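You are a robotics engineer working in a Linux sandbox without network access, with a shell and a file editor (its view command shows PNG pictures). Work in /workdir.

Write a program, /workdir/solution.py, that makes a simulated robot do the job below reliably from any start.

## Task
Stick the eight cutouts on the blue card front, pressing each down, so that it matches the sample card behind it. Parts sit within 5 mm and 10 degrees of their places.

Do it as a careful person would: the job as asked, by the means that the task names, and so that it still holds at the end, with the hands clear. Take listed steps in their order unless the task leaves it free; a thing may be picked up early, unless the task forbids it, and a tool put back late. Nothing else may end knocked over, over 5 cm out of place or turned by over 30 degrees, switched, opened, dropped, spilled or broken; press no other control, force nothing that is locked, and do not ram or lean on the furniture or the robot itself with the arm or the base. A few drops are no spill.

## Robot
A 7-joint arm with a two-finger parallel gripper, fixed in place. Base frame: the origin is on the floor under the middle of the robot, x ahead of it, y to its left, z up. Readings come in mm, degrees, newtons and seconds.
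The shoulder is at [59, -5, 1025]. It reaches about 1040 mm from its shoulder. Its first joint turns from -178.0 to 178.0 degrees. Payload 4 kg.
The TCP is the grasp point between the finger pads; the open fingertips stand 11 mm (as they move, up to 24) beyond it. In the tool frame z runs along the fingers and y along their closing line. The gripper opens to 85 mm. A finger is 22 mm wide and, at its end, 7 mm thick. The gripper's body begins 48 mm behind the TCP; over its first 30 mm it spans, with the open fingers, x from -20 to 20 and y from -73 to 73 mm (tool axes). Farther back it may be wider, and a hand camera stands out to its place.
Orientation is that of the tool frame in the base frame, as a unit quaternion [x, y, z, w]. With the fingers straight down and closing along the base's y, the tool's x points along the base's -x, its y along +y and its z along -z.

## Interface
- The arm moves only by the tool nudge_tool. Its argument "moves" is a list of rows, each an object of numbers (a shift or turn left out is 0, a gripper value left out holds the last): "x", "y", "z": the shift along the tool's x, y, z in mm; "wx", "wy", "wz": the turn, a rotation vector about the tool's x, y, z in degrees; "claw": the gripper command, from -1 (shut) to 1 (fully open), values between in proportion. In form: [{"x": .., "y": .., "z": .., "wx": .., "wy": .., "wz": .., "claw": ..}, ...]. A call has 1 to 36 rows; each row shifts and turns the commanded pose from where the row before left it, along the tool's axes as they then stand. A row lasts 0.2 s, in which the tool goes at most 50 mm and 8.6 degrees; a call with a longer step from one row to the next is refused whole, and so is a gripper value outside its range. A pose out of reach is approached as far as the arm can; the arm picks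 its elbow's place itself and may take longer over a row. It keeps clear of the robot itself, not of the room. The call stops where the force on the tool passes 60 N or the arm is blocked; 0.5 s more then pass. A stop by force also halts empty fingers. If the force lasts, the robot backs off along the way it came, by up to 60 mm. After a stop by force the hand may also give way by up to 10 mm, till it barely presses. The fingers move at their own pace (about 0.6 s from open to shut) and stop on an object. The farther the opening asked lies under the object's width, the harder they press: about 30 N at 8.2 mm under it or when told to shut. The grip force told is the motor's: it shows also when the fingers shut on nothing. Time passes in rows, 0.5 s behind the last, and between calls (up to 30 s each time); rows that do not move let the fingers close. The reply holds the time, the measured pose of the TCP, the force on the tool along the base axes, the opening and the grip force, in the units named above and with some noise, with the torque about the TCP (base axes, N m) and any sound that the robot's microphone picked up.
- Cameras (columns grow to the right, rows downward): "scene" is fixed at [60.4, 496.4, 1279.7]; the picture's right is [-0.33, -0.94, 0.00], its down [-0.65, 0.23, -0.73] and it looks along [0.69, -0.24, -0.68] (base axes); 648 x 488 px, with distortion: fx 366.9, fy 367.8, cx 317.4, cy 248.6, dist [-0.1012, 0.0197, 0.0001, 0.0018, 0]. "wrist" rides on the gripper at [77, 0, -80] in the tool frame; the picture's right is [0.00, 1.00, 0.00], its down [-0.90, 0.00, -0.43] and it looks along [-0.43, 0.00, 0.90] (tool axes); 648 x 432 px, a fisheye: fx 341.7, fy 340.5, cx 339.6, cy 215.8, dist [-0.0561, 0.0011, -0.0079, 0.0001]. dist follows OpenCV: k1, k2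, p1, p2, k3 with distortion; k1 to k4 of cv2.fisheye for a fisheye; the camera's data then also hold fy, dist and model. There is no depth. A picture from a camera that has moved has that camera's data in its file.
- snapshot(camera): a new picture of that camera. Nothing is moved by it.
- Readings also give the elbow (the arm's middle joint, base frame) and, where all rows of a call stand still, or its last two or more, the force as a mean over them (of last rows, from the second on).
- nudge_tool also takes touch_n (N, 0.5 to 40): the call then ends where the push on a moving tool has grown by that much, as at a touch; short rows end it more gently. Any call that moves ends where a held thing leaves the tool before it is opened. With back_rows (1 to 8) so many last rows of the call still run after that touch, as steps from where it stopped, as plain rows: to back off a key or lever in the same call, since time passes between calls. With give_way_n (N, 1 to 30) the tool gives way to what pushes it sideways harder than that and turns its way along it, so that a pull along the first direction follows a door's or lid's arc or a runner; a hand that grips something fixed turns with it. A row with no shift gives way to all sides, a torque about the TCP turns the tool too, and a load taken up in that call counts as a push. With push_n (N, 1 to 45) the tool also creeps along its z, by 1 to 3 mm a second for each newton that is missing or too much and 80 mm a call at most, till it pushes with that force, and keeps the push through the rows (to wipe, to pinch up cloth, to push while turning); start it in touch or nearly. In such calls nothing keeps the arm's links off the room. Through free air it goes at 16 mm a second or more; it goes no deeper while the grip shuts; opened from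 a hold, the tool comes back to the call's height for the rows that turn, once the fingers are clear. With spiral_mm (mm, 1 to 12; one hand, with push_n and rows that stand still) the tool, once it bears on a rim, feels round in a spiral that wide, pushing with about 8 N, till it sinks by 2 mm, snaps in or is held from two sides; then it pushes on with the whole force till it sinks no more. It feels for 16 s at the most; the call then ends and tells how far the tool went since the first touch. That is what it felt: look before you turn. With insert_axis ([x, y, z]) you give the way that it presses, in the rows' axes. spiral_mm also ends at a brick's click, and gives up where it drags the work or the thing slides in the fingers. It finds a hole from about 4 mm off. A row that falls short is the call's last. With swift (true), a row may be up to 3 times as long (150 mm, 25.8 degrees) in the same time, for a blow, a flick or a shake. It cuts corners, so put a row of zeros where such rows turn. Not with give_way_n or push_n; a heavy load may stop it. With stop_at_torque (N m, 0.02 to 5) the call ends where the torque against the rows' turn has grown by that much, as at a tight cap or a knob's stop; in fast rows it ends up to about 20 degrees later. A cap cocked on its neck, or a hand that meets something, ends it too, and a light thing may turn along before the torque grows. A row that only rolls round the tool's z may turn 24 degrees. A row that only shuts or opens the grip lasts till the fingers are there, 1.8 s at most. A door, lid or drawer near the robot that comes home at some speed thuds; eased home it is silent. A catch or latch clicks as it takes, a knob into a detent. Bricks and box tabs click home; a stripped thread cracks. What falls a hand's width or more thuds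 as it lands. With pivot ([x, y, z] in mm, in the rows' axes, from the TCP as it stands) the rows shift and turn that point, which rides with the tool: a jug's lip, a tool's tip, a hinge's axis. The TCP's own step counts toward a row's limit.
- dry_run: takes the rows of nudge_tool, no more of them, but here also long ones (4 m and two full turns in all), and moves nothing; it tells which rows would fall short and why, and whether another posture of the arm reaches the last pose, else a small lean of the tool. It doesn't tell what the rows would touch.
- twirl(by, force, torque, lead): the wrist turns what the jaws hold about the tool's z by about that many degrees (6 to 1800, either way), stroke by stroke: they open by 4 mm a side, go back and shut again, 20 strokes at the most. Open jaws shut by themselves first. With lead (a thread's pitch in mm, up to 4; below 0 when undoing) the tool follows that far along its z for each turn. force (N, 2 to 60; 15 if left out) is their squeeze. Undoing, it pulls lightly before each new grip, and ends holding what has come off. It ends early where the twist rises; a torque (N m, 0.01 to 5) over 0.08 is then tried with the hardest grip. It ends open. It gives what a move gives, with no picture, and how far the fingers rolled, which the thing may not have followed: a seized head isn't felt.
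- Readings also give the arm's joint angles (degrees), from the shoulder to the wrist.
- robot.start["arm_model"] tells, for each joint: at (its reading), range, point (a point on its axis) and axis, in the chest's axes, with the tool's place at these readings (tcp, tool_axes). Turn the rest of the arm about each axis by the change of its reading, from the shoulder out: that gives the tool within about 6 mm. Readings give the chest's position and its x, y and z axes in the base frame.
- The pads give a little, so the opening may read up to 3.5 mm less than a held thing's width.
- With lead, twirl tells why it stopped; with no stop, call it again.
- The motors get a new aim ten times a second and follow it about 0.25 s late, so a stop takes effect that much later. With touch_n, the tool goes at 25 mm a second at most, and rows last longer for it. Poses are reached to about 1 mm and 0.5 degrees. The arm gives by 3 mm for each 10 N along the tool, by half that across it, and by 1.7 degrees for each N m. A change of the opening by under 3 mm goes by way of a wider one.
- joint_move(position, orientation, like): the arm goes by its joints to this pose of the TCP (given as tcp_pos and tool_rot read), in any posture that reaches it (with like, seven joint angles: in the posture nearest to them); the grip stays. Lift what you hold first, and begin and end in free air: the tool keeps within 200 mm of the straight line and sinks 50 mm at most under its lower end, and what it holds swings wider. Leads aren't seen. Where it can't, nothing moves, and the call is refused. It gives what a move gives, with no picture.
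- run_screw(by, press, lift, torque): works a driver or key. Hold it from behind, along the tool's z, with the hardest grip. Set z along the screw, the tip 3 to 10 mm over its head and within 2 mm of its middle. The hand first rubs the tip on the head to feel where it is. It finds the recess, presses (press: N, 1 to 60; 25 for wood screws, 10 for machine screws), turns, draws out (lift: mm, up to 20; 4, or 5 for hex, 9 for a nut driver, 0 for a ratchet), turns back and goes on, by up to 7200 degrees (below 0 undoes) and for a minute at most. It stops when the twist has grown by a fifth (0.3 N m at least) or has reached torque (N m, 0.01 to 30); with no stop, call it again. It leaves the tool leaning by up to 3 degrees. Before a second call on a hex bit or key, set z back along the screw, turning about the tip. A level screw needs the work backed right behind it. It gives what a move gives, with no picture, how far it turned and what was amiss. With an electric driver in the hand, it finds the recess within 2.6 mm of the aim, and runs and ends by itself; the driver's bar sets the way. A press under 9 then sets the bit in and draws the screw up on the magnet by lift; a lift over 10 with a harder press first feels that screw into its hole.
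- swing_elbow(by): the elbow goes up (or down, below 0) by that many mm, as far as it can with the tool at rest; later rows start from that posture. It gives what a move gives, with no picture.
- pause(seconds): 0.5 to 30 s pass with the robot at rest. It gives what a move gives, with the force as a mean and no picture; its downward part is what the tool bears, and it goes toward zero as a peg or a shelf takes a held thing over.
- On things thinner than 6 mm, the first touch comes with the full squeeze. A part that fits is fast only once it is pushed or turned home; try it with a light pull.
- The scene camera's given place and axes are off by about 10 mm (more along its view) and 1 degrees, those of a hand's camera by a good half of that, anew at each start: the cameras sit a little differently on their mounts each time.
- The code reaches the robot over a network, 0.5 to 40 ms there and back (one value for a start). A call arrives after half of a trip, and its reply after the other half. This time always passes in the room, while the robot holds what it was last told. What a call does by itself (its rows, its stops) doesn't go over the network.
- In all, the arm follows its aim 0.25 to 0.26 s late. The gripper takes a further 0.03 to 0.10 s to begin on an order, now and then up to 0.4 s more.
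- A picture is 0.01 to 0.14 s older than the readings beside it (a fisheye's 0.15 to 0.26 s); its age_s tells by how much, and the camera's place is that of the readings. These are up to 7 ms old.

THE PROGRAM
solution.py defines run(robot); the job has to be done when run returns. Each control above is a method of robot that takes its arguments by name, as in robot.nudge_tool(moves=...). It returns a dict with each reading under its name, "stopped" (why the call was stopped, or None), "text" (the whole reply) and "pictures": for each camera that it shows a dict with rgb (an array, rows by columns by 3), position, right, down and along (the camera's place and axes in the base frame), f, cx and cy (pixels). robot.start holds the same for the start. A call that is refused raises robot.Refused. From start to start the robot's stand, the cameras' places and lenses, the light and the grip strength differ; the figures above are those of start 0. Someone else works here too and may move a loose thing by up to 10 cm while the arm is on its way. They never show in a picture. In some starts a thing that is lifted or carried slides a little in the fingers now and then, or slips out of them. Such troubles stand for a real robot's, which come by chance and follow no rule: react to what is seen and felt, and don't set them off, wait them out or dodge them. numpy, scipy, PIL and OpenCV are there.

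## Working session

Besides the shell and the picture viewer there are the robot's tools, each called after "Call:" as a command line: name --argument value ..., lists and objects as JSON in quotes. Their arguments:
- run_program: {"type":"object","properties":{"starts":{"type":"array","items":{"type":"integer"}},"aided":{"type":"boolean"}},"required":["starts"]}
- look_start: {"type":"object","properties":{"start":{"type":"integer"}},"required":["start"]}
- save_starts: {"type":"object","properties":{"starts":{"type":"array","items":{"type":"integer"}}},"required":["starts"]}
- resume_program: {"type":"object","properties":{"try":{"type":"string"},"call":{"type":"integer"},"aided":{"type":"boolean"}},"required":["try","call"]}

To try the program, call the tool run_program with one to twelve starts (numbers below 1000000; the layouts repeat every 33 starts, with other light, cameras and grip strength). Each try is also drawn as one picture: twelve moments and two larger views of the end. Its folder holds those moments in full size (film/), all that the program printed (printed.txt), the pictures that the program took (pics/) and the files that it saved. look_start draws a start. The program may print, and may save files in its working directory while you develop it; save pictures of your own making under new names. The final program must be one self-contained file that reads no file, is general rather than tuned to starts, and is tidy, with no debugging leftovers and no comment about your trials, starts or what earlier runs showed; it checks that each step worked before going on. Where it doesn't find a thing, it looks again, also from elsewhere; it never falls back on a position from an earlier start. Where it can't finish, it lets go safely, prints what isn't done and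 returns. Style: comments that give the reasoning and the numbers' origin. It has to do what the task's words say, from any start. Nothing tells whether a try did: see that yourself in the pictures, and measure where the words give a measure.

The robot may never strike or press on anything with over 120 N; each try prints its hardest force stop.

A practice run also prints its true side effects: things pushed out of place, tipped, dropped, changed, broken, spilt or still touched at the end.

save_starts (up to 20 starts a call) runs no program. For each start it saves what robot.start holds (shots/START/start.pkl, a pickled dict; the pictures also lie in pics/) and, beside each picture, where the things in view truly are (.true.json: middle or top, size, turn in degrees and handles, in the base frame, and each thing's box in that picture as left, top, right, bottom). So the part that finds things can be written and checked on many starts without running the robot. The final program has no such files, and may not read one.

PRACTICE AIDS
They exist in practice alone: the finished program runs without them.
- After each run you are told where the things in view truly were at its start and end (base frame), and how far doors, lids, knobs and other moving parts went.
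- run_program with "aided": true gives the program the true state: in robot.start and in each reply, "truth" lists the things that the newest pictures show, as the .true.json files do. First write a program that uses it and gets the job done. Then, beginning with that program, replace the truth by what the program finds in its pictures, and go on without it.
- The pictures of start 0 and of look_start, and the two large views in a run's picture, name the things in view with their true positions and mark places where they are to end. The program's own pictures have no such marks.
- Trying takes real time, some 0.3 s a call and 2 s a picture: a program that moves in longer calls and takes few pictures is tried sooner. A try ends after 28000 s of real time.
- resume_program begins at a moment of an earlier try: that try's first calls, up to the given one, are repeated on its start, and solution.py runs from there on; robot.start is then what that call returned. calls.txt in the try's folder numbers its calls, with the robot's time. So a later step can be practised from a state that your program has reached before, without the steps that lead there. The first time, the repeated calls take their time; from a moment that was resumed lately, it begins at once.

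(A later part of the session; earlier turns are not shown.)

```bash
cd /workdir; sed -n 420,800p dev/sol.py
```

```text
    inner = put(pose, part.inner)
    inner = inner[views[0].sees(inner)]
    if share < .6 or len(inner) < 10:
        return 0, pose
    colour = np.median(colour_match(views[0].colours(inner), part.colour * views[0].tint))
    return (share + colour if colour > .35 else 0), pose


def print_of(part, view, pose):
    """The fine print on a cutout's face, freed from shading, and where it can be seen."""
    points = put(pose, lattice(part.radius, .4))
    light = np.log(view.colours(points).mean(-1) + 10)
    ink = cv2.GaussianBlur(light, (0, 0), .8) - cv2.GaussianBlur(light, (0, 0), 3)
    return ink, view.sees(points)


def turn_by_print(part, view, pose):
    """How well the print matches the model from the sample, and the pose turned to match it."""
    face = part.depth(lattice(part.radius, .4)) > 1.8

    def unlike(x):                                      # x: two shifts and tens of degrees
        ink, seen = print_of(part, view, pose @ frame(x[0], x[1], rz=10 * x[2]))
        seen &= face
        return -np.corrcoef(ink[seen], part.model[seen])[0, 1] if seen.sum() > 100 else 0

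    shifts = lattice(1, 1).reshape(-1, 2)
    first = min(((x, y, turn / 10) for turn in part.doubts for x, y in shifts), key=unlike)
    fit = minimize(unlike, first, method='Nelder-Mead',
                   options=dict(initial_simplex=first + .4 * np.eye(4, 3), xatol=.03, fatol=.002))
    return -fit.fun, pose @ frame(rz=10 * fit.x[2])


def recognise(part, views, guess, reach, turn=180):
    """A cutout's pose in close views, or None."""
    score, pose = detect(part, views, guess, reach, turn)
    if score and part.doubts:
        # The right turn correlates by over 0.7, wrong ones by about 0.5 at most.
        match, pose = turn_by_print(part, views[0], pose)
        score *= match > .6
    return pose if score else None


def at_height(view, pose, height):
    """The pose slid along the view's line of sight to a known height."""
    ray = pose[:3, 3] - view.pose[:3, 3]
    return frame(*ray * (height - pose[2, 3]) / ray[2]) @ pose


# ---------------------------------------------------------------- moving

def hand(position, angles):
    """The tool's pose. At angles (heading, 0, 0) the fingers point down and close across the
    heading, with the camera behind them; then come pitch and roll."""
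    heading, pitch, roll = angles
    return frame(*position, rz=heading) @ frame(rx=roll) @ frame(ry=180 + pitch)


def hull(opening):
    """Points all over the fingers, their knuckles, the gripper's body and the camera."""
    boxes = [((0, 0, 0), (PAD, opening / 2 + 10, tip(opening))),
             ((0, 0, -55), (20, opening / 3 + 45, 25)),
             ((0, 0, -130), (45, 45, 50)),
             ((77, 0, -80), (25, 25, 20))]
    cube = np.array(list(itertools.product((-1, 0, 1), repeat=3)))
    return np.vstack([middle + cube * half for middle, half in boxes])


class Arm:
    def __init__(self, robot):
        self.robot, self.angles, self.holds, self.asked = robot, np.zeros(3), False, None
        self.shoulder = np.add(robot.start['chest position'], [59, -5, 0])
        self.note(robot.start)

    def note(self, reply):
        """Take in the readings of a reply."""
        self.position, self.opening = np.array(reply['tcp_pos'], float), reply['gripper_width']
        turn = Rotation.from_quat(reply['tool_rot'])
        self.tool = frame(*self.position, *turn.as_rotvec(degrees=True))
        heading, roll, pitch = (turn * Rotation.from_rotvec([0, np.pi, 0])).as_euler('ZXY', True)
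        reached = np.array([self.heading(heading, self.position, 180), pitch, roll])
        # A move cut short leaves the aim where the tool is. Else the commanded angles are kept:
        # chasing the last half degree would only work the play in the joints.
        stopped = reply.get('stopped') or ''
        if stopped or abs(reached - self.angles).max() > 1:
            self.angles = reached
        # With nothing between them the fingers close on to the opening that was asked.
        if self.holds and (self.opening < self.asked + 1.5 or 'left the tool' in stopped):
            self.holds = False
            raise Mishap('it slipped out of the fingers')
        return reply

    def bearing(self, position):
        x, y, _ = position - self.shoulder
        return np.degrees(np.arctan2(y, x))

    def heading(self, wanted, position, limit=150):
        """The nearest heading that the last joint allows there.

        That joint is at its middle when the hand heads for the shoulder. Of its 175 degrees
        either way, 25 are left for what the elbow's swing adds."""
        middle = self.bearing(position) - 180
        return middle + np.clip((wanted - middle + 180) % 360 - 180, -limit, limit)

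    def overreach(self, position, angles):
        """The level shift by which a pose is too far out.

        The wrist is 310 mm behind the TCP and gets 730 mm from the shoulder, arm stretched."""
        wrist = put(hand(position, angles), [0, 0, -310]) - self.shoulder
        room = np.sqrt(max(722 ** 2 - wrist[2] ** 2, 0))
        return wrist * [1, 1, 0] * max(1 - room / norm(wrist[:2]), 0)

    def reaches(self, position, angles):
        return not self.overreach(position, angles).any()

    def unfold(self, position, angles):
        """Go there in the plain elbow-up posture, which heading() and overreach() count on."""
        bearing = self.bearing(position)
        self.note(self.robot.joint_move(
            position=position.tolist(),
            orientation=Rotation.from_matrix(hand(position, angles)[:3, :3]).as_quat().tolist(),
            like=[float(q) for q in (bearing, 35, 0, 70, 0, 75, 180 - bearing + angles[0])]))

    def go(self, position, angles=None, opening=None, step=30., **options):
        """Move in a straight line and come to rest; True if the arm was stopped on the way."""
        angles = self.angles if angles is None else np.array(angles, float)
        shift, turn = position - self.position, angles - self.angles
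        count = int(max(norm(shift) / step, abs(turn).sum() / 8)) + 1
        if count > 34:                                  # a call has 36 rows at most
            return (self.go(position - shift / 2, angles - turn / 2, opening, step, **options)
                    or self.go(position, angles, opening, step, **options))
        rows, last = [], hand(self.position, self.angles)
        for left in np.linspace(1, 0, count + 1)[1:]:
            spot, turned = position - left * shift, angles - left * turn
            goal = hand(spot - self.overreach(spot, turned), turned)
            change, last = inv(last) @ goal, goal
            row = np.r_[change[:3, 3], Rotation.from_matrix(change[:3, :3]).as_rotvec(degrees=True)]
            rows.append(dict(zip(('x', 'y', 'z', 'wx', 'wy', 'wz'), row.tolist())))
        if opening is not None:
            rows[0]['claw'] = opening / 42.5 - 1
        self.angles = angles
        # Two still rows let the arm settle before the moment that the next picture shows.
        reply = self.note(self.robot.nudge_tool(moves=rows + [{'x': 0}] * 2, **options))
        return bool(reply['stopped'])

    def touch(self, position, beyond=0):
        """Creep down to a position and so far beyond it; True if something was met.

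        At this pace a stop's delay builds up little force. The play in the joints shifts the hand
        by up to 3 mm as it begins to sink, so it takes aim again on the way."""
        return any(self.go(position + rise * UP, step=1.5, touch_n=4) for rise in (10, 5, -beyond))

    def grip(self, opening, gently=False):
        """Set the fingers. At full speed they flick a light cutout away, so near one they go in
        the smallest steps that the gripper makes directly."""
        self.asked = opening
        steps = int(abs(opening - self.opening) / 3.1) if gently else 1
        claws = np.linspace(self.opening, opening, max(steps, 1) + 1)[1:] / 42.5 - 1
        self.note(self.robot.nudge_tool(moves=[{'claw': c} for c in claws.clip(-1, 1).tolist()]))

    def push(self, force):
        """Push along the fingers for about two seconds; the force that was felt."""
        reply = self.note(self.robot.nudge_tool(moves=[{'x': 0}] * 10, push_n=force))
        return abs(reply['ft_force'][2])

    def release(self):
        self.holds = False
        self.grip(self.opening + 8, gently=True)


class Grip:
    """Where the hand stands to hold a cutout that lies at a pose.

    way: the pads' middle (x, y) on the cutout and the hand's heading on it.
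    pitch: the lean about the closing line. Leaning outward brings the wrist nearer to the
    shoulder and keeps both fingertips at one height.
    """

    def __init__(self, arm, part, pose, way, pitch):
        self.way, self.pitch = way, pitch
        jaw = level(pose @ frame(*way[:2], rz=way[2]))
        rims = np.vstack([put(inv(jaw) @ pose @ frame(z=z), part.rim) for z in (0, -THICK)])
        _, across, height = rims[abs(rims[:, 0]) < PAD].T
        self.width = np.ptp(across)
        # Squeezed along a slope that is steeper than its diagonal, a cutout tends to rear up.
        slope = np.arcsin(abs(jaw[:3, 1] @ pose[:3, 2]))
        self.skew = max(np.degrees(slope - np.arctan(THICK / self.width)), 0)
        # The fingertips end just over what the cutout lies on, to hold all of its thickness.
        self.jaw = jaw @ frame(0, across.min() + self.width / 2, height.min() + .6)
        self.angles = np.array([arm.heading(yaw(jaw), jaw[:3, 3]), pitch, 0])
        self.short = abs((yaw(jaw) - self.angles[0] + 180) % 360 - 180)
        # A leaning pad holds with its lower corner, so that goes nearer to the middle.
        pad = [-np.clip(.3 * pitch, -5, 5), 0, tip(self.width)]
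        self.position = self.jaw[:3, 3] - put(hand((0, 0, 0), self.angles), pad)
        self.position[2] += (PAD - abs(pad[0])) * np.sin(np.radians(abs(pitch)))

    def crowding(self, obstacles, gap):
        """The share of the room that obstacles take from fingers that stand off by gap."""
        # A fingertip is 7 mm thick. An obstacle's outline is known to about 3 mm, so it is blurred.
        room = put(self.jaw, [(x, side * (self.width / 2 + y)) for side in (-1, 1)
                              for x in np.linspace(-PAD, PAD, 7)
                              for y in np.linspace(1, gap + 7, 4)])
        return sum(np.clip(.5 + shape.depth(put(inv(pose), room)) / 6, 0, 1).mean()
                   for shape, pose in obstacles if pose[2, 3] > self.jaw[2, 3] + 1.5
                   and norm((pose - self.jaw)[:2, 3]) < shape.radius + self.width / 2 + 25)


# ---------------------------------------------------------------- the job

class Job:
    def __init__(self, robot):
        self.robot, self.arm, self.parts = robot, Arm(robot), cutouts()
        self.mount = inv(self.arm.tool) @ View(robot.start['pictures']['wrist']).pose
        self.card = self.sample = None
        # The seat is the card's pose as it lay in its holders; fixtures are given in that frame.
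        self.seat, self.fixtures, self.tint = None, [], np.ones(3)

    # ---- getting about and looking

    def clear(self, position, angles, opening=85):
        """Whether the hand keeps off the sample, its two layers of cutouts and its stand."""
        if self.sample is None:
            return True
        x, y, z = put(inv(self.sample) @ hand(position, angles), hull(opening)).T
        return not ((abs(x) < 105) & (y < 75) & (-150 < z) & (z < 18)).any()

    def allows(self, position, angles):
        return self.arm.reaches(position, angles) and self.clear(position, angles)

    def travel(self, position, angles, opening=None):
        """Go up, across and down; by way of the air over the card if the sample is in between."""
        arm = self.arm
        start, end = (np.r_[spot[:2], max(spot[2], self.card[2, 3] + CRUISE)]
                      for spot in (arm.position, position))
        stopped = start[2] > arm.position[2] + 1 and arm.go(start, step=10)
        if not all(self.clear(*way, max(arm.opening, opening or 0)) for way in
                   zip(np.linspace(start, end, 20), np.linspace(arm.angles, angles, 20))):
            stopped = stopped or arm.go(put(self.card, [0, 0, 150]), (arm.angles + angles) / 2)
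        stopped = stopped or arm.go(end, angles, opening)
        if opening is not None and abs(arm.opening - opening) > 3 and not stopped:
            arm.grip(opening)
        if stopped or (end[2] > position[2] + 1 and arm.go(position, angles)):
            raise Mishap('the arm was stopped on its way')

    def vantage(self, point, distance, sight, heading, pitch=0, roll=0):
        """The TCP's position and angles for a view of a point, leaning outward as reach needs.

        sight is the angle between the line of sight and the fingers; the picture spans from -11
        to 62 degrees, and the fingertips show at 40."""
        heading = self.arm.heading(heading, point)
        outward, sight = np.radians([self.arm.bearing(point) - heading, sight])
        for back, lean in itertools.product((0, 40, 80), range(0, 40, 2)):
            angles = np.array([heading, pitch - lean * np.cos(outward),
                               roll + lean * np.sin(outward)])
            ray = (distance + back) * np.array([-np.sin(sight), 0, np.cos(sight)])
            position = point - put(hand((0, 0, 0), angles), self.mount[:3, 3] + ray)
            if self.allows(position, angles):
                return position, angles
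        raise Mishap('there is no place to look from')

    def look(self):
        picture = self.robot.snapshot(camera='wrist')['pictures']['wrist']
        view = View(picture, self.arm.tool, self.arm.opening)
        view.pose, view.angles = view.tool @ self.mount, self.arm.angles
        view.tint, view.sample = self.tint, self.sample
        return view

    def look_at(self, point, distance, sight=16, turn=0, pitch=0, roll=0):
        """A view with open fingers, heading along the card or turned from that."""
        self.travel(*self.vantage(point, distance, sight, yaw(self.card) + turn, pitch, roll), 85)
        return self.look()

    # ---- the card and the sample

    def room_views(self):
        """The fixed camera's view, then the hand's, from the height at which it started."""
        yield View(self.robot.snapshot(camera='scene')['pictures']['scene'])
        for bearing in (0, 45, -45, 90, -90):
            spot = put(frame(rz=bearing), [450, 0, self.robot.start['tcp_pos'][2]])
            self.arm.unfold(spot, (bearing - 90, 0, 0))
            self.arm.go(spot, opening=85)
            yield self.look()

    def find_card(self):
        """Find the card roughly. Its size tells its distance, so heights of tables are tried."""
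        for view in self.room_views():
            score, card = best(search(FACE, view, frame(500, 0, height), 550, 90, 5)
                               for height in range(620, 900, 30))
            if score < .6:
                continue
            # The card's top is the side away from the robot, where the sample stands.
            if card[:3, 1] @ (card[:3, 3] - self.arm.shoulder) < 0:
                card = card @ frame(rz=180)
            # From afar the height may be 70 mm too low, so the first stop is a high one.
            position, angles = self.vantage(card[:3, 3], 370, 16, yaw(card))
            self.arm.unfold(position, angles)
            self.arm.go(position, angles, 85)
            view = self.look()
            _, card = best(search(FACE, view, card @ frame(z=rise), 150, 20, 3)
                           for rise in range(-60, 121, 10))
            share, card = refine(BORDER, [view], card, (10, 10, 10, 2, 2, 10), (6, 4, 3))
            if share > .6:
                self.card = level(card)
                return
        raise Unfinished('the blue card was not found')

    def upright(self, point):
        """The TCP's position and angles that set the shut fingertips on a point of the card."""
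        for lean in range(0, 30, 2):
            angles = np.array([self.arm.heading(yaw(self.card), point), 0, lean])
            position = point - put(hand((0, 0, 0), angles), [0, 0, tip(0)])
            if self.arm.reaches(position + 30 * UP, angles):
                return position, angles
        raise Unfinished('the card is out of reach')

    def feel_card(self, *spots):
        """Get the card's height by touching these bare spots of it."""
        rises = []
        for spot in spots:
            position, angles = self.upright(put(self.card, spot))
            # The camera, while still uncalibrated, may be 20 mm off in that height.
            self.travel(position + 35 * UP, angles, 0)
            if not self.arm.touch(position, beyond=30):
                raise Mishap('the card was not felt where it was seen')
            rises.append(self.arm.position[2] - position[2])
        self.card = frame(z=np.mean(rises)) @ self.card

    def calibrate(self):
        """Fit the camera's mount and the card's pose to the card's border in several views.

        Turns of the hand tell the mount's offset from the card's, shifts tell its turn, and
        leans and distances tell its depth."""
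        edges, colours = [], []
        for x, y, distance, turn, roll in ((0, 0, 200, -180, 0), (-60, 0, 190, -90, 0),
                                           (60, 0, 190, -90, 0), (0, -60, 200, 0, 0),
                                           (0, 20, 200, 0, 30), (0, 60, 300, 0, 0)):
            view = self.look_at(put(self.card, (x, y)), distance, 16, turn, 0, roll)
            _, seen = best(search(FACE, view, self.card @ frame(z=rise), 40, 5, 2)
                           for rise in range(-20, 21, 5))
            edges.append(Edges(BORDER, view, refine(BORDER, [view], seen, [10] * 6)[1], 1.5))
            face = put(seen, FACE.inner)
            colours.append(view.colours(face[view.sees(face)]))

        def errors(x):
            card, mount = self.card @ frame(x[0], x[1], rz=x[2]), self.mount @ frame(*x[3:])
            return np.concatenate([e.misfit(card, e.view.tool @ mount) for e in edges])

        x = np.zeros(9)
        for scale in (10, .4):
            x = robust_fit(errors, x, 20, scale)
        if (abs(errors(x)) < .6).sum() < .6 * sum(e.expected for e in edges):
            raise Mishap('the views of the card disagree')
        self.card, self.mount = self.card @ frame(x[0], x[1], rz=x[2]), self.mount @ frame(*x[3:])
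        # The card's known colour gives the cast of light and camera; clipped pixels don't count.
        colours = np.vstack(colours)
        cast = colours[colours.max(1) <= max(245, np.percentile(colours.max(1), 5))] / FACE.colour
        self.tint = np.median(cast / cast.mean(1, keepdims=True), axis=0)

    def find_sample(self):
        """Find the card of the same size that leans on its stand behind the blue one."""
        for y, distance, roll in ((60, 300, 0), (120, 300, 25), (120, 360, 10)):
            view = self.look_at(put(self.card, (0, y)), distance, 18, roll=roll)
            planes = [self.card @ frame(0, foot, rx=lean) @ frame(0, 70)
                      for lean in range(30, 76, 5) for foot in range(80, 181, 7)]
            leads = sorted((search(BORDER, view, plane, 40, 0, 2) for plane in planes),
                           key=lambda lead: -lead[0])
            share, sample = best(refine(BORDER, [view], lead, [10] * 6, (6, 4, 3))
                                 for _, lead in leads[:5])
            if share > .6:
                return sample
        raise Mishap('the sample card was not found')

    def read_places(self, view, sample):
        """Read each cutout's layer, place and print from a view; False if one doesn't show."""
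        parts = cutouts()
        # Between the two layers' heights, a view from the front shifts a cutout by little. The
        # search stays on the card: the lip of its stand looks much like the sand bank.
        seen = {part: locate(part, [view], sample @ frame(z=1.5 * THICK), (80, 55), 180, FLAT)[1]
                for part in parts}
        for lower, upper in itertools.combinations(sorted(parts, key=lambda part: -part.area), 2):
            if lower.depth(put(inv(seen[lower]), seen[upper][:3, 3])) > 0:
                upper.under.append(lower)
```

```bash
cd /workdir; sed -n 800,1150p dev/sol.py
```

```text
                upper.under.append(lower)
                # The lower cutout is known by the colour of what stays uncovered.
                covered = upper.depth(put(inv(seen[upper]) @ seen[lower], lower.inner)) > -1
                lower.inner = lower.inner[~covered]
        for part in parts:
            guess = sample @ raised(inv(sample) @ seen[part], THICK * (1 + len(part.under)))
            share, pose = locate(part, [view], guess, 6, 10, FLAT)
            part.place, part.model = level(inv(sample) @ pose), print_of(part, view, pose)[0]
            # A cutout well out on the border means that another edge was taken for the card's.
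            if share < .5 or FACE.depth(put(part.place, part.rim)).min() < 3.5:
                return False
        self.parts = sorted(parts, key=lambda part: len(part.under))
        return True

    def read_sample(self):
        """Measure the sample card and its cutouts in one view, so the joints' play drops out."""
        self.sample = None
        rough = self.find_sample()
        lean = np.degrees(np.arccos(rough[2, 2]))
        # Seen square on, the white greeting shows against the sand, not against white cut sides.
        # The fit starts a little low, away from the edge of the sand bank.
        for x, pitch, low in ((0, 15, 1), (-20, 10, 4), (20, 20, 2.5)):
            view = self.look_at(put(rough, (x, -30)), 200, 17, 0, pitch, lean)
            share, sample = refine(BORDER, [view], rough @ frame(y=-low), (3, 3, 3, .2, .2, 1),
                                   (2.5, 2, 1.5))
            if share > .55 and self.read_places(view, sample):
                self.sample = sample
                return
        raise Mishap('the sample card could not be read')

    def prepare(self):
        for _ in range(3):
            try:
                self.find_card()
                self.feel_card((0, 0))
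                self.calibrate()
                self.read_sample()
                self.survey()
                return
            except Mishap as mishap:
                print(f'Starting again: {mishap}.')
                self.arm.go(self.arm.position + 100 * UP)
        raise Unfinished('the card and the sample could not be measured')

    def track_card(self, view):
        """Follow the card, which has a little play in its holders."""
        share, card = refine(BORDER, [view], self.card, (2, 2, .01, .01, .01, 1), (3, 2, 1.5))
        if share > .5:
            self.card = raised(level(card), self.card[2, 3])
        else:
            self.track_board()

    def track_board(self):
        """Find the card should someone have moved it. All else on its board goes with it."""
        view = self.look_at(self.card[:3, 3], 300)
        _, card = search(BORDER, view, self.card, 120, 45, 2)
        share, card = refine(BORDER, [view], card, (5, 5, .01, .01, .01, 5))
        if share < .5:
            raise Mishap('the card is out of sight')
        change = raised(level(card), self.card[2, 3]) @ inv(self.card)
        self.card, self.seat, self.sample = change @ [self.card, self.seat, self.sample]
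        for part in self.parts:
            if part.pose is not None:
                part.pose = change @ part.pose

    # ---- the cutouts

    def wide_view(self, x, y, turn=0):
        """A view of about 400 x 400 mm round a point of the card's plane, and where to search."""
        plane = self.card @ frame(x, y, 8)      # between a cutout on the board and one on a post
        return self.look_at(plane[:3, 3], 250, 18, turn), plane

    def survey(self):
        """Note where the cutouts lie on either side of the card."""
        self.seat, self.fixtures = self.card, list(HOLDERS)
        views = [self.wide_view(x, 30) for x in (220, -220)]
        for part in self.parts:
            score, pose = best(detect(part, [view], plane, 150) for view, plane in views)
            if score:
                # Each waits on a post of about 0.7 x 0.55 its size, 5 mm higher than the card.
                part.pose = raised(level(pose), self.card[2, 3] + 5 + THICK)
                post = Shape(WHITE, box(*np.ptp(part.corners, axis=0) * [.7, .55]))
                self.fixtures.append((post, inv(self.seat) @ part.pose @ frame(z=-THICK)))

    def leads(self, part):
        """Places where a cutout may be, and how far round each to search."""
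        last = np.zeros(2)
        if part.pose is not None:
            yield part.pose, 15
            # It is gone, and perhaps the whole board with it.
            self.track_board()
            last = put(inv(self.card), part.pose[:3, 3])[:2]
        spots = sorted(itertools.product((-360, -200, 0, 200, 360), (-30, 110)),
                       key=lambda spot: norm(spot - last))
        for turn, spot in itertools.product((-180, -90), [last] + spots):
            try:
                view, plane = self.wide_view(*spot, turn)
            except Mishap:
                continue
            score, pose = detect(part, [view], plane, 180)
            if score:
                yield level(pose), 120

    def find(self, part):
        """Measure a cutout from nearly straight above, and return that view."""
        distance = 160 + part.radius / 3
        sight = max(10, np.degrees(part.radius / distance) - 7)     # all of it in the picture
        for tries, (guess, reach) in enumerate(self.leads(part)):
            for _ in range(3):
                view = self.look_at(guess[:3, 3], distance, sight, -90 * (tries % 3))
                pose = recognise(part, [view], guess, 15, 30)
                if pose is None:
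                    pose = recognise(part, [view], guess, reach)
                if pose is None:
                    break
                centred, guess = norm((pose - guess)[:2, 3]) < 15, level(pose)
                if centred:
                    part.pose = guess
                    if self.on_card(part):
                        self.track_card(view)
                    return view
        raise Unfinished(f'the {part.name} was not found')

    def on_card(self, part):
        return FACE.depth(put(inv(self.card), part.pose[:3, 3])) > 0

    def fits(self, part, view, limits):
        """Whether a cutout, as just seen in this view, is within limits of its place."""
        goal = self.card @ part.place
        off = inv(goal) @ at_height(view, part.pose, goal[2, 3])
        return norm(off[:2, 3]) < limits[0] and abs(yaw(off)) < limits[1]

    def measure(self, part, above):
        """Get a cutout's height and tilt from a second view, 85 mm beside the one from above."""
        position, rim = above.tool[:3, 3], put(part.pose, part.rim)
        normals = part.normals @ part.pose[:3, :2].T
        # The step tells most where it runs across much of the rim that stays in sight.
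        steps = [(((normals @ step) ** 2 * above.sees(rim - step)).sum(), step)
                 for step in (put(frame(rz=turn), (85, 0)) for turn in range(0, 360, 45))
                 if self.allows(position + step, above.angles)]
        if not steps:
            raise Mishap('there is no room for a second view')
        self.travel(position + best(steps)[1], above.angles)
        pose = recognise(part, [above, self.look()], part.pose, 20, 15)
        # It can't be lower than on the table, or much higher than on a cutout on a post.
        if pose is None or not -10 < pose[2, 3] - self.card[2, 3] < 25:
            raise Mishap('two views of it disagree')
        # The play in the joints puts up to 3 mm into that height. Within that, the cutout is taken
        # to rest with its middle or its lowest point on a known thing, or on the card's board.
        underside = put(pose @ frame(z=-THICK), np.vstack([(0, 0), part.rim]))
        rise = max(top - spot[2] for spot in underside[[0, underside[:, 2].argmin()]]
                   for top in [self.seat[2, 3] - 2] + [
                       at[2, 3] for shape, at in self.things(part)
                       if shape.depth(put(inv(at), spot)) > 0])
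        part.pose = at_height(above, pose, pose[2, 3] + rise) if abs(rise) < 3.5 else pose

    def things(self, part):
        """The shapes and poses of all that a cutout may lie on or beside."""
        return ([(FACE, self.card)] + [(shape, self.seat @ pose) for shape, pose in self.fixtures]
                + [(other, other.pose) for other in self.parts
                   if other is not part and other.pose is not None])

    def choose_grip(self, part):
        """The best grip for a cutout: where it lies, at its place, and the gap to approach with."""
        arm, ends, options = self.arm, (part.pose, self.card @ part.place), []
        obstacles = self.things(part)
        for (rank, (x, y, closing)), shift, flip in itertools.product(
                enumerate(part.grips), (0, -8, 8), (-90, 90)):
            # Shifted along the pads, a grip holds the same points but may miss an obstacle.
            way = (*put(frame(x, y, rz=closing), (0, shift))[:2], closing + flip)
            for pitch in sorted(range(-30, 31, 3), key=abs):
                grips = [Grip(arm, part, pose, way, pitch) for pose in ends]
                if all(arm.reaches(grip.position + 40 * UP, grip.angles)
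                       and self.clear(grip.position, grip.angles, grip.width + 12)
                       for grip in grips):
                    break
            else:
                continue
            if grips[0].short > 1:
                continue
            # Costs are counted in ranks. What may spoil the lift (a finger on an obstacle, a skewed
            # hold, a grip that has failed) outweighs them all. What the last joint can't turn at
            # the place only costs a second grip.
            cost = (rank + abs(shift) / 3 + abs(pitch) / 10 + (flip > 0) / 100
                    + (grips[0].skew / 3) ** 2 + 6 * part.failures[way[:2], way[2] % 180]
                    + grips[1].short / 5 + 50 * grips[1].crowding(obstacles, 4))
            options += [(-cost - extra - 200 * grips[0].crowding(obstacles, gap), (*grips, gap))
                        for gap, extra in ((6, 0), (2.5, 1))]
        if not options:
            raise Unfinished(f'the {part.name} is out of reach')
        return best(options)[1]

    def pick(self, part, grip, gap):
        """Grip a cutout and lift it off."""
        arm, opening = self.arm, min(grip.width + 2 * gap, 85)
        self.travel(grip.position + HOVER * UP, grip.angles, opening)
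        if arm.touch(grip.position):
            # The fingers get longer as they close, so they need that much room under them.
            room = .5 + tip(grip.width) - tip(opening)
            if arm.position[2] + room > grip.position[2] + 3.5:
                raise Mishap('a finger met something beside it')
            arm.go(arm.position + room * UP)
        arm.grip(grip.width - SQUEEZE, gently=True)
        if abs(arm.opening - grip.width) > 4:
            arm.grip(opening)
            raise Mishap('the fingers did not close on it')
        arm.holds = True
        hold = inv(arm.tool) @ part.pose
        if self.on_card(part):
            # Even setting it down sticks it on, so the card would come up too. The holders keep
            # the card from turning, and a twist that moves the rim by 3 mm breaks the bond.
            arm.go(arm.position, arm.angles + [min(np.degrees(3 / part.radius), 8), 0, 0])
        if arm.go(arm.position + 10 * UP, step=3, touch_n=20):
            raise Mishap('what the fingers hold does not come up')
        return hold

    def put_down(self, part, grip, hold):
        """Carry the held cutout to its place and let it go there."""
        arm, goal = self.arm, self.card @ part.place
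        try:
            self.travel(grip.position + HOVER * UP, grip.angles)
            # Closing may have turned it and it may have slid since, so measure it in the hand.
            view, expected = self.look(), arm.tool @ hold
            seen = recognise(part, [view], expected, 20, 25)
            seen = at_height(view, expected if seen is None else seen, expected[2, 3])
            hold = inv(arm.tool) @ seen
            heading = arm.heading(arm.angles[0] + yaw(goal) - yaw(seen), arm.position)
            position = goal[:3, 3] - put(frame(rz=heading - arm.angles[0]),
                                         seen[:3, 3] - arm.position)
            arm.go(np.r_[position[:2], arm.position[2]], [heading, grip.pitch, 0])
            if not arm.touch(position, beyond=8):
                raise Mishap('it did not touch the card')
            arm.release()
        finally:
            part.pose = raised(level(arm.tool @ hold), goal[2, 3])

    def move(self, part, above):
        """Bring a cutout, just seen in the view from above, to its place."""
        self.measure(part, above)
        here, there, gap = self.choose_grip(part)
        part.failures[here.way[:2], here.way[2] % 180] += 1
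        hold = self.pick(part, here, gap)
        part.failures.clear()
        self.put_down(part, there, hold)

    def press(self, part):
        """Press a cutout down with the shut fingertips, a strip in its middle and at both ends.

        False if it gave no support or felt too high or low to be lying flat in its layer."""
        def flat():
            return abs(top - (self.card @ part.place)[2, 3]) < THICK / 3

        arm, pose = self.arm, raised(part.pose, (self.card @ part.place)[2, 3])
        for x in (0, -.7, .7) if part.strip else (0,):
            position, angles = self.upright(put(pose, (x * part.radius, 0)))
            self.travel(position + HOVER * UP, angles, 0)
            force = arm.push(PRESS) if arm.touch(position, beyond=8) else 0
            top = pose[2, 3] + arm.position[2] - position[2]
            arm.go(arm.position + 12 * UP, step=3)
            if not flat():
                # The card itself may have got onto its holders. Its short sides stay bare.
                self.feel_card((-93, 0), (93, 0))
            if force < PRESS / 2 or not flat():
                return False
        return True

    def let_go(self):
        """Set down whatever is still held, straight below."""
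        try:
            if self.arm.holds:
                self.arm.touch(np.r_[self.arm.position[:2], self.card[2, 3] - 10])
                self.arm.release()
        except Mishap:
            pass                                # it has slipped out by itself

    def lay(self, part):
        """Look at a cutout and do what it needs next, until it is pressed down in its place."""
        flat, moves = True, 0
        for _ in range(20):
            try:
                view = self.find(part)
                # Neither peel off a pressed cutout nor go on for ever for the sake of a millimetre.
                if flat and self.fits(part, view, PASS if part.pressed or moves > 3 else GOOD):
                    if part.pressed:
                        return
                    part.pressed = flat = self.press(part)
                else:
                    part.pressed = False
                    self.move(part, view)
                    flat, moves = True, moves + 1
            except Mishap as mishap:
                print(f'Trying the {part.name} again: {mishap}.')
                self.let_go()
        raise Unfinished(f'the {part.name} would not stay in its place')

    def strays(self, parts):
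        """Those of the cutouts that a view of the whole card doesn't show in their places."""
        view, strays = self.look_at(self.card[:3, 3], 200), []
        self.track_card(view)
        for part in parts:
            pose = recognise(part, [view], part.pose, 15, 30)
            if pose is not None:
                part.pose = level(pose)
            if pose is None or not self.fits(part, view, PASS):
                strays.append(part)
        return strays

    def ready(self, part):
        """Whether all is stuck down that belongs under a cutout, and no loose one lies there."""
        room = put(self.card @ part.place, part.inner)
        loose = [other for other in self.parts if not other.pressed and other.pose is not None
                 and other is not part and part not in other.under]
        return (all(other.pressed for other in part.under)
                and all(other.depth(put(inv(other.pose), room)).max() < 0 for other in loose))

    def assemble(self):
        """Lay all cutouts, the lower layer first, then once more those that were disturbed."""
        todo = self.parts
        for _ in range(3):
            for part in todo:
                try:
                    if self.ready(part):
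                        self.lay(part)
                except Unfinished as trouble:
                    part.pressed = False
                    print(f'Going on with the others: {trouble}.')
            # A nudge of a few newtons loosens a cutout without moving it, so all are pressed once
            # more, the covered ones through those that lie on them.
            for part in self.parts:
                if part.pressed and not any(part in other.under for other in self.parts):
                    part.pressed = self.press(part)
            strays = self.strays([part for part in self.parts if part.pressed])
            todo = [part for part in self.parts if part in strays or not part.pressed]
            if not todo:
                return
        raise Unfinished('not in place: ' + ', '.join(part.name for part in todo))


def run(robot):
    job = Job(robot)
    try:
        job.prepare()
        job.assemble()
        # The last look was from above with open fingers, so the hand is clear already.
        print('All eight cutouts are pressed down in their places.')
    except (Unfinished, Mishap, robot.Refused) as trouble:
        left = ', '.join(part.name for part in job.parts if not part.pressed) or 'the last check'
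        print(f'Stopped: {trouble}. Not done: {left}.')
        job.let_go()
        job.arm.go(job.arm.position + 60 * UP)
```

```bash
cd /workdir; ls runs/046_start79 | head; wc -l runs/046_start79/dev.txt; sed -n 1,200p runs/046_start79/dev.txt | cut -c1-220
```

```text
calls.txt
dev.txt
film
film.png
log0.pkl
log1.pkl
log2.pkl
log3.pkl
pics
printed.txt
218 runs/046_start79/dev.txt
card [619.4 213.5 740.9] -45.24948002466827
  touch 30 True [-0.1  0.1 10. ] F [-0.4, 0.4, 2.5]
felt [619.4 213.5 750.9]
cal [615.2 219.2 750.9] -44.96 mount [ 81.7   0.  -90.8] tint [ 97.6  99.5 102.9]
sample [  0.  161.9  66.4] aweed[-68.2   0.1   6.   -0.2]  bank[ -0.3 -44.2   6.   -0. ] wave[-0.3 46.   6.   0.1]  body[-3.7  2.8  6.  12. ] fish[59.6  3.8  6.  -0. ] shell[-8.3  1.7 12.  12.5] eting[-34.3 -46.4  12.  1
survey aweed[ 1.3 -0.4 -0.1 -0.3]  bank[ 0.2 -0.4 -0.1  0.6] wave[-0.   0.2 -0.1  0.3]  body[ 0.4  0.3 -0.1  0.1] fish[ 1.6 -0.5 -0.1  1.5] shell[ 0.1 -0.4 -0.1 -0. ] eting[ 1.1  0.8 -0.1 -0.2] shell[ 0.7  1.2 -0.1  1.1]
79s call 32 log 12 measure seaweed err [-0.1 -0.9 -0.1  0. ] tilt 0 true 0 at [279.9  33.9  11.   -0. ]
  grip [0. 0. 0.] [-45. -21.   0.] gap 6 width 49.0
  touch 0 False [-0.8 -0.   0. ] F [0.2, -0.2, -0.4]
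  held 48.8
Trying the seaweed again: it slipped out of the fingers.
  not recognised seaweed 15 log 13 guess off [-141.1  -18.7   -5.1    1.9] tilt 0
  not recognised seaweed 15 log 13 guess off [-141.1  -18.7   -5.1    1.9] tilt 0
113s call 52 log 18 measure seaweed err [ 0.2 -0.1 -0.1 -0. ] tilt 0 true 0 at [278.7  32.8  11.   -2.1]
  grip [0. 0. 0.] [-47. -21.   0.] gap 6 width 49.0
  touch 0 False [-0.7  0.8 -0.2] F [-0.5, 1.2, -0.2]
  held 48.9
  hand: seen [ 1.4 -1.  -0.   1. ] true [ 0.5 -0.4  0.2  0. ] 1 cardz [749.0, 751.0]
  touch 8 True [ 0.7 -0.6 -0.3] F [-0.4, 0.3, 0.6]
  fits seaweed True seen [-0.7  0.3  0.  -0.9] true [-1.   0.7  0.1 -0.8] card [615.3 219.5] -45.0
  touch 8 True [-0.2 -0.3  0.1] F [0.0, 0.3, 0.9]
  push 11.8 [-4.4, -1.6, 11.8] 780.7
  fits seaweed True seen [-0.8  0.3  0.  -0.9] true [-1.1  1.   0.1 -0.9] card [615.3 219.3] -45.0
164s call 83 log 23 measure sand bank err [ 0.4  0.7 -0.1  0. ] tilt 0 true 0 at [-214.6  -44.8   11.     0. ]
  grip [0. 0. 0.] [-45.   0.   0.] gap 6 width 27.8
  touch 0 False [0.2 0.6 0.2] F [0.3, 0.7, 0.6]
  held 27.5
Trying the sand bank again: it slipped out of the fingers.
  not recognised sand bank 15 log 24 guess off [105.5  -0.5  -3.1   1. ] tilt 2
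  not recognised sand bank 15 log 24 guess off [105.5  -0.5  -3.1   1. ] tilt 2
203s call 102 log 28 measure sand bank err [ 0.2 -0.4 -0.2 -0. ] tilt 2 true 2 at [-105.3  -43.8    8.9   -1.1]
  grip [0. 0. 0.] [-46.   0.   0.] gap 6 width 27.8
  touch 0 False [ 0.2  0.4 -1. ] F [0.4, -0.5, -0.4]
  held 27.6
  hand: seen [ 0.2  0.9  0.  -0.6] true [-0.3  1.  -0.3 -1.1] 2 cardz [749.0, 751.0]
  touch 8 True [0.2 0.4 1. ] F [-0.5, 1.1, 1.2]
  fits sand bank True seen [-0.   0.6  0.  -0.3] true [ 0.3  0.2  0.1 -0.9] card [615.1 219.1] -45.0
  touch 8 True [0.3 0.2 0. ] F [-0.7, -0.2, 0.9]
  push 12.3 [-3.7, -2.0, 12.3] 780.6
  touch 8 True [0.1 1.3 0. ] F [-0.4, 0.5, -0.1]
  push 12.3 [-3.5, -1.9, 12.3] 780.5
  touch 8 True [ 0.1 -0.7  0.2] F [-0.4, 0.0, 0.5]
  push 12.7 [-5.2, -1.2, 12.7] 780.7
  fits sand bank True seen [-0.   0.4  0.  -0.3] true [ 0.7  0.8  0.1 -1. ] card [615.3 219. ] -45.0
281s call 148 log 33 measure wave err [-0.2  0.5 -0.1  0.1] tilt 0 true 0 at [214.5 -45.1  11.    0.1]
  grip [0. 0. 0.] [-44.9   0.    0. ] gap 6 width 22.3
  touch 0 False [-0.2 -0.  -1. ] F [0.4, -0.7, 0.5]
  held 22.9
Trying the wave again: it slipped out of the fingers.
305s call 162 log 36 measure wave err [ 0.6  0.2 -0.1  0.3] tilt 0 true 0 at [213.9 -45.4  11.    0.3]
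  grip [0. 0. 0.] [-44.7   0.    0. ] gap 6 width 22.3
  touch 0 False [-0.3 -0.2 -0.1] F [-1.0, 0.3, -0.8]
  held 22.7
  hand: seen [ 0.6 -0.2 -0.   0.5] true [-0.3 -0.3  0.8  0.7] 1 cardz [749.0, 751.0]
  touch 8 True [ 0.1 -0.6 -0.1] F [0.9, -0.2, -0.6]
  fits wave True seen [-0.5 -0.7  0.   0.1] true [-0.7 -0.7  0.1 -0.1] card [615.6 219.2] -45.0
  touch 8 True [-0.3 -0.2  0.1] F [-0.8, 0.2, 0.8]
  push 11.6 [-4.7, -2.8, 11.6] 780.7
  touch 8 True [ 0.4  1.  -0. ] F [0.1, 0.3, 0.0]
  push 9.6 [-3.6, -1.7, 9.6] 780.6
  touch 8 True [-0.2 -0.   0.1] F [0.1, -0.9, 0.3]
  push 11.2 [-1.6, -0.3, 11.2] 780.6
  fits wave True seen [-0.6 -0.8  0.   0.1] true [-0.9 -0.8  0.1 -0.1] card [615.9 219.2] -45.0
381s call 207 log 41 measure turtle body err [ 0.1  0.5 -0.1  0.1] tilt 1 true 0 at [189.1  35.   11.    0.1]
  grip [  0.   0. -90.] [-134.9    3.     0. ] gap 6 width 71.9
  touch 0 False [-0.2 -0.4  0.9] F [0.3, 0.9, 0.6]
  held 71.4
Trying the turtle body again: it slipped out of the fingers.
  not recognised turtle body 15 log 42 guess off [-130.9  -17.3   -3.1    8.3] tilt 8
  not recognised turtle body 15 log 42 guess off [-130.9  -17.3   -3.1    8.3] tilt 8
433s call 234 log 50 measure turtle body err [ 0.1 -0.9  0.4 -0.3] tilt 1 true 0 at [140.7 -19.4   4.6   1.6]
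  grip [  0.   0. -90.] [-133.3    0.     0. ] gap 6 width 71.9
  touch 0 False [-0.1 -0.4  0.5] F [-0.2, 0.0, 0.2]
  held 71.7
  hand: seen [ 0.4  0.5 -0.  -0.8] true [ 0.3 -0.3 -0.4 -1.2] 0 cardz [749.0, 751.0]
  touch 8 True [-0.1  0.3  0.6] F [-0.2, 0.9, 2.0]
  fits turtle body True seen [-0.3 -0.1  0.   0.3] true [-1.2 -0.2  0.1  0.1] card [615.8 219. ] -45.1
  touch 8 True [-0.5  1.1  0.1] F [0.2, -0.2, 0.8]
  push 12.1 [-4.8, -1.9, 12.1] 780.8
  fits turtle body True seen [-0.6 -0.1  0.   0.3] true [-1.4 -0.2  0.1  0. ] card [616.9 218.9] -45.1
483s call 266 log 55 measure fish err [ 0.2  0.  -0.1 -0.1] tilt 1 true 0 at [-171.7   29.    11.    -0.1]
  grip [0. 0. 0.] [-45.1   0.    0. ] gap 6 width 19.7
  touch 0 False [ 0.7 -0.1 -0.1] F [0.5, -0.4, 0.0]
  held 19.2
Trying the fish again: it slipped out of the fingers.
  not recognised fish 15 log 56 guess off [148.6 -24.4  -2.1  -3.1] tilt 15
  not recognised fish 15 log 56 guess off [148.6 -24.4  -2.1  -3.1] tilt 15
517s call 285 log 60 measure fish err [ 1.1 -0.6 -0.5  0.8] tilt 13 true 15 at [-147.    28.4    7.7    3.7]
  grip [0. 0. 0.] [-41.2   0.    0. ] gap 6 width 19.9
  touch 0 False [ 0.8 -1.3  0.1] F [0.6, 0.7, -0.1]
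  held 19.0
  hand: seen [ 0.9 -0.2  0.2 -1. ] true [-1.  -0.4  0.4 -0.9] 15 cardz [749.0, 751.0]
  touch 8 True [-0.7  0.5  3.2] F [-0.8, 0.5, 1.0]
  fits fish False seen [-3.6 -0.4  0.   0.2] true [-3.8  0.   0.1  0. ] card [615.9 218.7] -45.0
551s call 306 log 63 measure fish err [-0.2 -0.5  0.1  0.1] tilt 1 true 0 at [55.5  3.4  6.2  0.1]
  grip [0. 0. 0.] [-44.9   0.    0. ] gap 6 width 19.7
  touch 0 False [-0.7 -0.5  0.3] F [0.3, -0.5, 0.3]
  held 19.1
  hand: seen [ 0.2 -0.9 -0.  -0.4] true [-0.4 -0.9 -0.1 -0. ] 0 cardz [749.0, 751.0]
  touch 8 True [-0.2 -0.1  0.1] F [-0.9, -0.7, 0.4]
  fits fish True seen [ 0.1 -0.   0.   0.1] true [ 0.2 -0.3  0.1  0. ] card [615.3 218.8] -45.0
  touch 8 True [-0.5  0.2 -0. ] F [-0.5, -0.9, 0.7]
  push 11.5 [-4.8, -2.0, 11.5] 780.6
  fits fish True seen [ 0.1 -0.1  0.   0.1] true [ 0.1 -0.7  0.1 -0. ] card [615.6 219. ] -45.0
601s call 339 log 68 measure turtle shell err [ 0.   0.2 -0.1  0.7] tilt 1 true 0 at [-259.9   30.4   11.     0.7]
  grip [0. 0. 0.] [-44.3   0.    0. ] gap 6 width 36.5
  touch 0 False [ 0.5 -0.1 -0.4] F [-0.4, -0.7, 0.0]
  held 36.1
Trying the turtle shell again: it slipped out of the fingers.
  not recognised turtle shell 15 log 69 guess off [135.  -14.2   3.9   9.9] tilt 10
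  not recognised turtle shell 15 log 69 guess off [135.  -14.2   3.9   9.9] tilt 10
633s call 357 log 73 measure turtle shell err [ 0.7 -0.8 -2.5  1.8] tilt 4 true 10 at [-225.5   26.     5.6    0.7]
  grip [0. 0. 0.] [-44.2   0.    0. ] gap 6 width 36.5
  touch 0 False [ 0.7 -0.4 -0.6] F [0.2, 0.6, 0.4]
  held 35.9
  hand: seen [2.4 0.3 0.2 0.1] true [-0.3  0.2  2.8 -0.8] 10 cardz [749.0, 751.0]
  touch 8 True [-0.2 -0.1  1.3] F [0.2, -0.3, 0.5]
  fits turtle shell False seen [-3.5  0.1  0.  -0.9] true [-3.5  0.1  0.1 -1.7] card [615.6 219. ] -44.8
666s call 377 log 76 measure turtle shell err [ 0.  -0.1  0.2  1. ] tilt 2 true 0 at [-11.6   0.9  12.4  11.8]
  grip [0. 0. 0.] [-33.   0.   0.] gap 6 width 36.5
  touch 0 False [0.3 0.6 0.8] F [-0.2, 0.8, 0.5]
  held 35.9
  hand: seen [-0.1  0.7 -0.  -0. ] true [-0.8  0.7  0.1 -0.9] 0 cardz [771.0, 773.0]
  touch 8 True [0.3 0.2 3.5] F [0.1, -0.3, 0.2]
  fits turtle shell True seen [ 0.7  0.2  0.  -0.3] true [-4.3 -0.3  3.1  6.1] card [618.3 216. ] -51.7
  touch 8 True [ 0.2 -0.1  3.2] F [-0.6, 0.5, 1.2]
  push 11.2 [-1.2, -0.5, 11.2] 789.8
  touch 30 True [-0.3 -0.1  3.3] F [0.1, 1.0, 0.7]
  touch 30 True [-0.4  0.5  3. ] F [-1.0, -0.9, 0.7]
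felt [618.3 216.  754. ]
  fits turtle shell True seen [-3.4 -0.2  0.   6.3] true [-2.8 -0.4 -0.   6. ] card [618.2 217. ] -51.5
741s call 422 log 83 measure greeting err [  -0.2    0.     0.2 -179.9] tilt 0 true 0 at [-228.7   74.     8.2 -173.4]
  grip [0. 0. 0.] [-224.9    0.     0. ] gap 6 width 18.0
  touch 0 False [-1.1  0.3 -1.1] F [-0.5, -0.6, -0.4]
  held 18.0
Trying the greeting again: it slipped out of the fingers.
  not recognised greeting 15 log 84 guess off [110.9 -83.4  11.  177. ] tilt 0
  not recognised greeting 15 log 84 guess off [110.9 -83.4  11.  177. ] tilt 0
786s call 441 log 88 measure greeting err [   0.8   -0.6    0.1 -179.5] tilt 1 true 0 at [-199.4   58.2    1.1 -175. ]
  grip [0. 0. 0.] [-226.5    0.     0. ] gap 6 width 18.1
  touch 0 True [-0.  -0.3  6. ] F [0.1, 0.1, 1.1]
Trying the greeting again: a finger met something beside it.
809s call 451 log 90 measure greeting err [   0.3   -0.2    0.1 -179.5] tilt 0 true 0 at [-199.9   58.5    1.  -175. ]
  grip [16.  0.  0.] [-226.5    0.     0. ] gap 6 width 18.0
  touch 0 True [-0.5 -0.6  5.7] F [-1.3, 0.3, 1.4]
Trying the greeting again: a finger met something beside it.
832s call 461 log 92 measure greeting err [   0.4   -0.1    0.1 -179.4] tilt 1 true 0 at [-199.8   58.6    1.1 -175. ]
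  grip [-16.   0.   0.] [-226.4    0.     0. ] gap 6 width 18.1
  touch 0 False [ 0.2  0.2 -0.4] F [0.0, -0.8, -0.1]
  held 18.1
  hand: seen [ 0.6  0.1 -0.   0.2] true [  -0.2   -0.1   -0.2 -179.6] 0 cardz [752.0, 754.0]
  touch 8 True [-0.4  0.2  0. ] F [0.6, -0.3, -0.3]
  fits greeting True seen [ 0.2 -0.   0.  -0. ] true [  0.3  -0.6  -0.  179.5] card [618.3 216.5] -51.4
  touch 8 True [-0.8 -0.3  0.2] F [-0.2, -0.2, 0.3]
  push 12.9 [-3.7, -2.8, 12.9] 789.8
  fits greeting True seen [ 0.4 -0.   0.  -0.1] true [  0.7   0.   -0.  179.6] card [619.1 216.5] -51.5
  not recognised seashell 20 log 98 guess off [ 2.7 -0.3 -0.7  1.9] tilt 0
Trying the seashell again: two views of it disagree.
901s call 498 log 100 measure seashell err [ 0.2 -0.2  0.9  1.6] tilt 1 true 0 at [196.8 132.1   8.9   8.2]
  grip [  0.   0. -90.] [-133.4   21.     0. ] gap 6 width 20.3
  touch 0 False [ 0.9 -0.6 -0.3] F [0.8, -0.1, -0.2]
  held 19.7
Trying the seashell again: it slipped out of the fingers.
  fits seashell False seen [15.1 19.9  0.  -0.7] true [15.4 19.  -3.  -1.3] card [619.1 216.4] -51.6
933s call 512 log 103 measure seashell err [0.4 0.8 0.2 0.5] tilt 22 true 20 at [ 66.9 -25.4   9.2   1.1]
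  grip [  0.  -8. -90.] [-139.6    0.     0. ] gap 6 width 20.5
  touch 0 True [-0.1 -0.8  3.4] F [-1.7, -0.9, 0.2]
Trying the seashell again: a finger met something beside it.
  fits seashell False seen [15.1 20.1  0.  -1. ] true [15.6 19.2 -3.  -1.4] card [618.7 216.4] -51.5
953s call 522 log 105 measure seashell err [0.2 1.  0.4 0.3] tilt 25 true 20 at [ 66.9 -25.    9.4   0.7]
  grip [  0.   8. -90.] [-140.2    0.     0. ] gap 6 width 20.4
  touch 0 False [ 0.3  0.8 -0.7] F [-0.1, 1.2, 0.3]
  held 19.9
  hand: seen [-0.4  0.7  0.3  0.7] true [-0.9 -0.6 -0.5 -1.2] 20 cardz [752.0, 754.0]
  touch 8 True [0.1 0.1 3.5] F [-0.5, -0.1, 0.4]
  fits seashell False seen [ 0.2 -2.9  0.   0.2] true [-0.2 -3.1 -0.  -1.3] card [619.  216.8] -51.6
990s call 543 log 108 measure seashell err [ 1.3  0.  -3.4  1.5] tilt 1 true 0 at [ 53.  -48.7   8.6   2. ]
  grip [  0.   0. -90.] [-139.5    0.     0. ] gap 6 width 20.3
  touch 0 False [ 0.2 -0.1  1.9] F [-0.2, 0.0, 3.1]
  held 20.1
  hand: seen [ 0.1 -3.1  0.  -3. ] true [ 0.1 -0.1  3.4 -5.1] 0 cardz [752.0, 754.0]
  touch 8 True [-0.3  0.9 -3.6] F [0.8, 0.1, 1.3]
  fits seashell False seen [-0.9  3.3  0.   0.3] true [-1.7  2.7 -0.  -2.3] card [619.6 216.9] -51.6
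1025s call 563 log 111 measure seashell err [0.8 0.5 0.4 2.5] tilt 1 true 0 at [ 50.8 -42.5  12.4   2.1]
  grip [  0.   0. -90.] [-139.5    0.     0. ] gap 6 width 20.3
  touch 0 False [ 0.3 -0.4 -0.7] F [0.3, -0.2, -0.3]
  held 19.8
  hand: seen [ 0.4 -0.2  0.   0.1] true [ 0.6 -0.4 -0.8 -2.4] 0 cardz [752.0, 754.0]
  touch 8 True [0.6 0.6 0.2] F [0.4, 0.5, 0.0]
  fits seashell True seen [ 0.2  1.2  0.  -1.1] true [ 0.3  0.4 -0.  -3.4] card [618.9 216.9] -51.5
  touch 8 True [0.7 0.4 0.1] F [-0.2, -0.8, 1.4]
  push 11.0 [-1.5, -0.9, 11.0] 789.7
  fits seashell True seen [ 0.2  1.2  0.  -0.8] true [-0.3  1.6 -0.  -3.5] card [619.3 216.7] -51.4
  touch 8 True [ 0.4  0.1 -0.1] F [0.5, 0.4, 1.2]
  push 11.5 [-3.4, -2.0, 11.5] 783.7
  touch 8 True [-0.3  0.  -0.3] F [-0.1, -0.1, -0.1]
  push 11.3 [-3.5, -0.6, 11.3] 783.5
  touch 8 True [ 0.2  0.1 -0.2] F [-0.6, -0.4, 1.5]
  push 12.3 [-4.4, -3.6, 12.3] 783.5
  touch 8 True [ 0.3 -0.4 -0.1] F [0.4, 0.1, 0.2]
```

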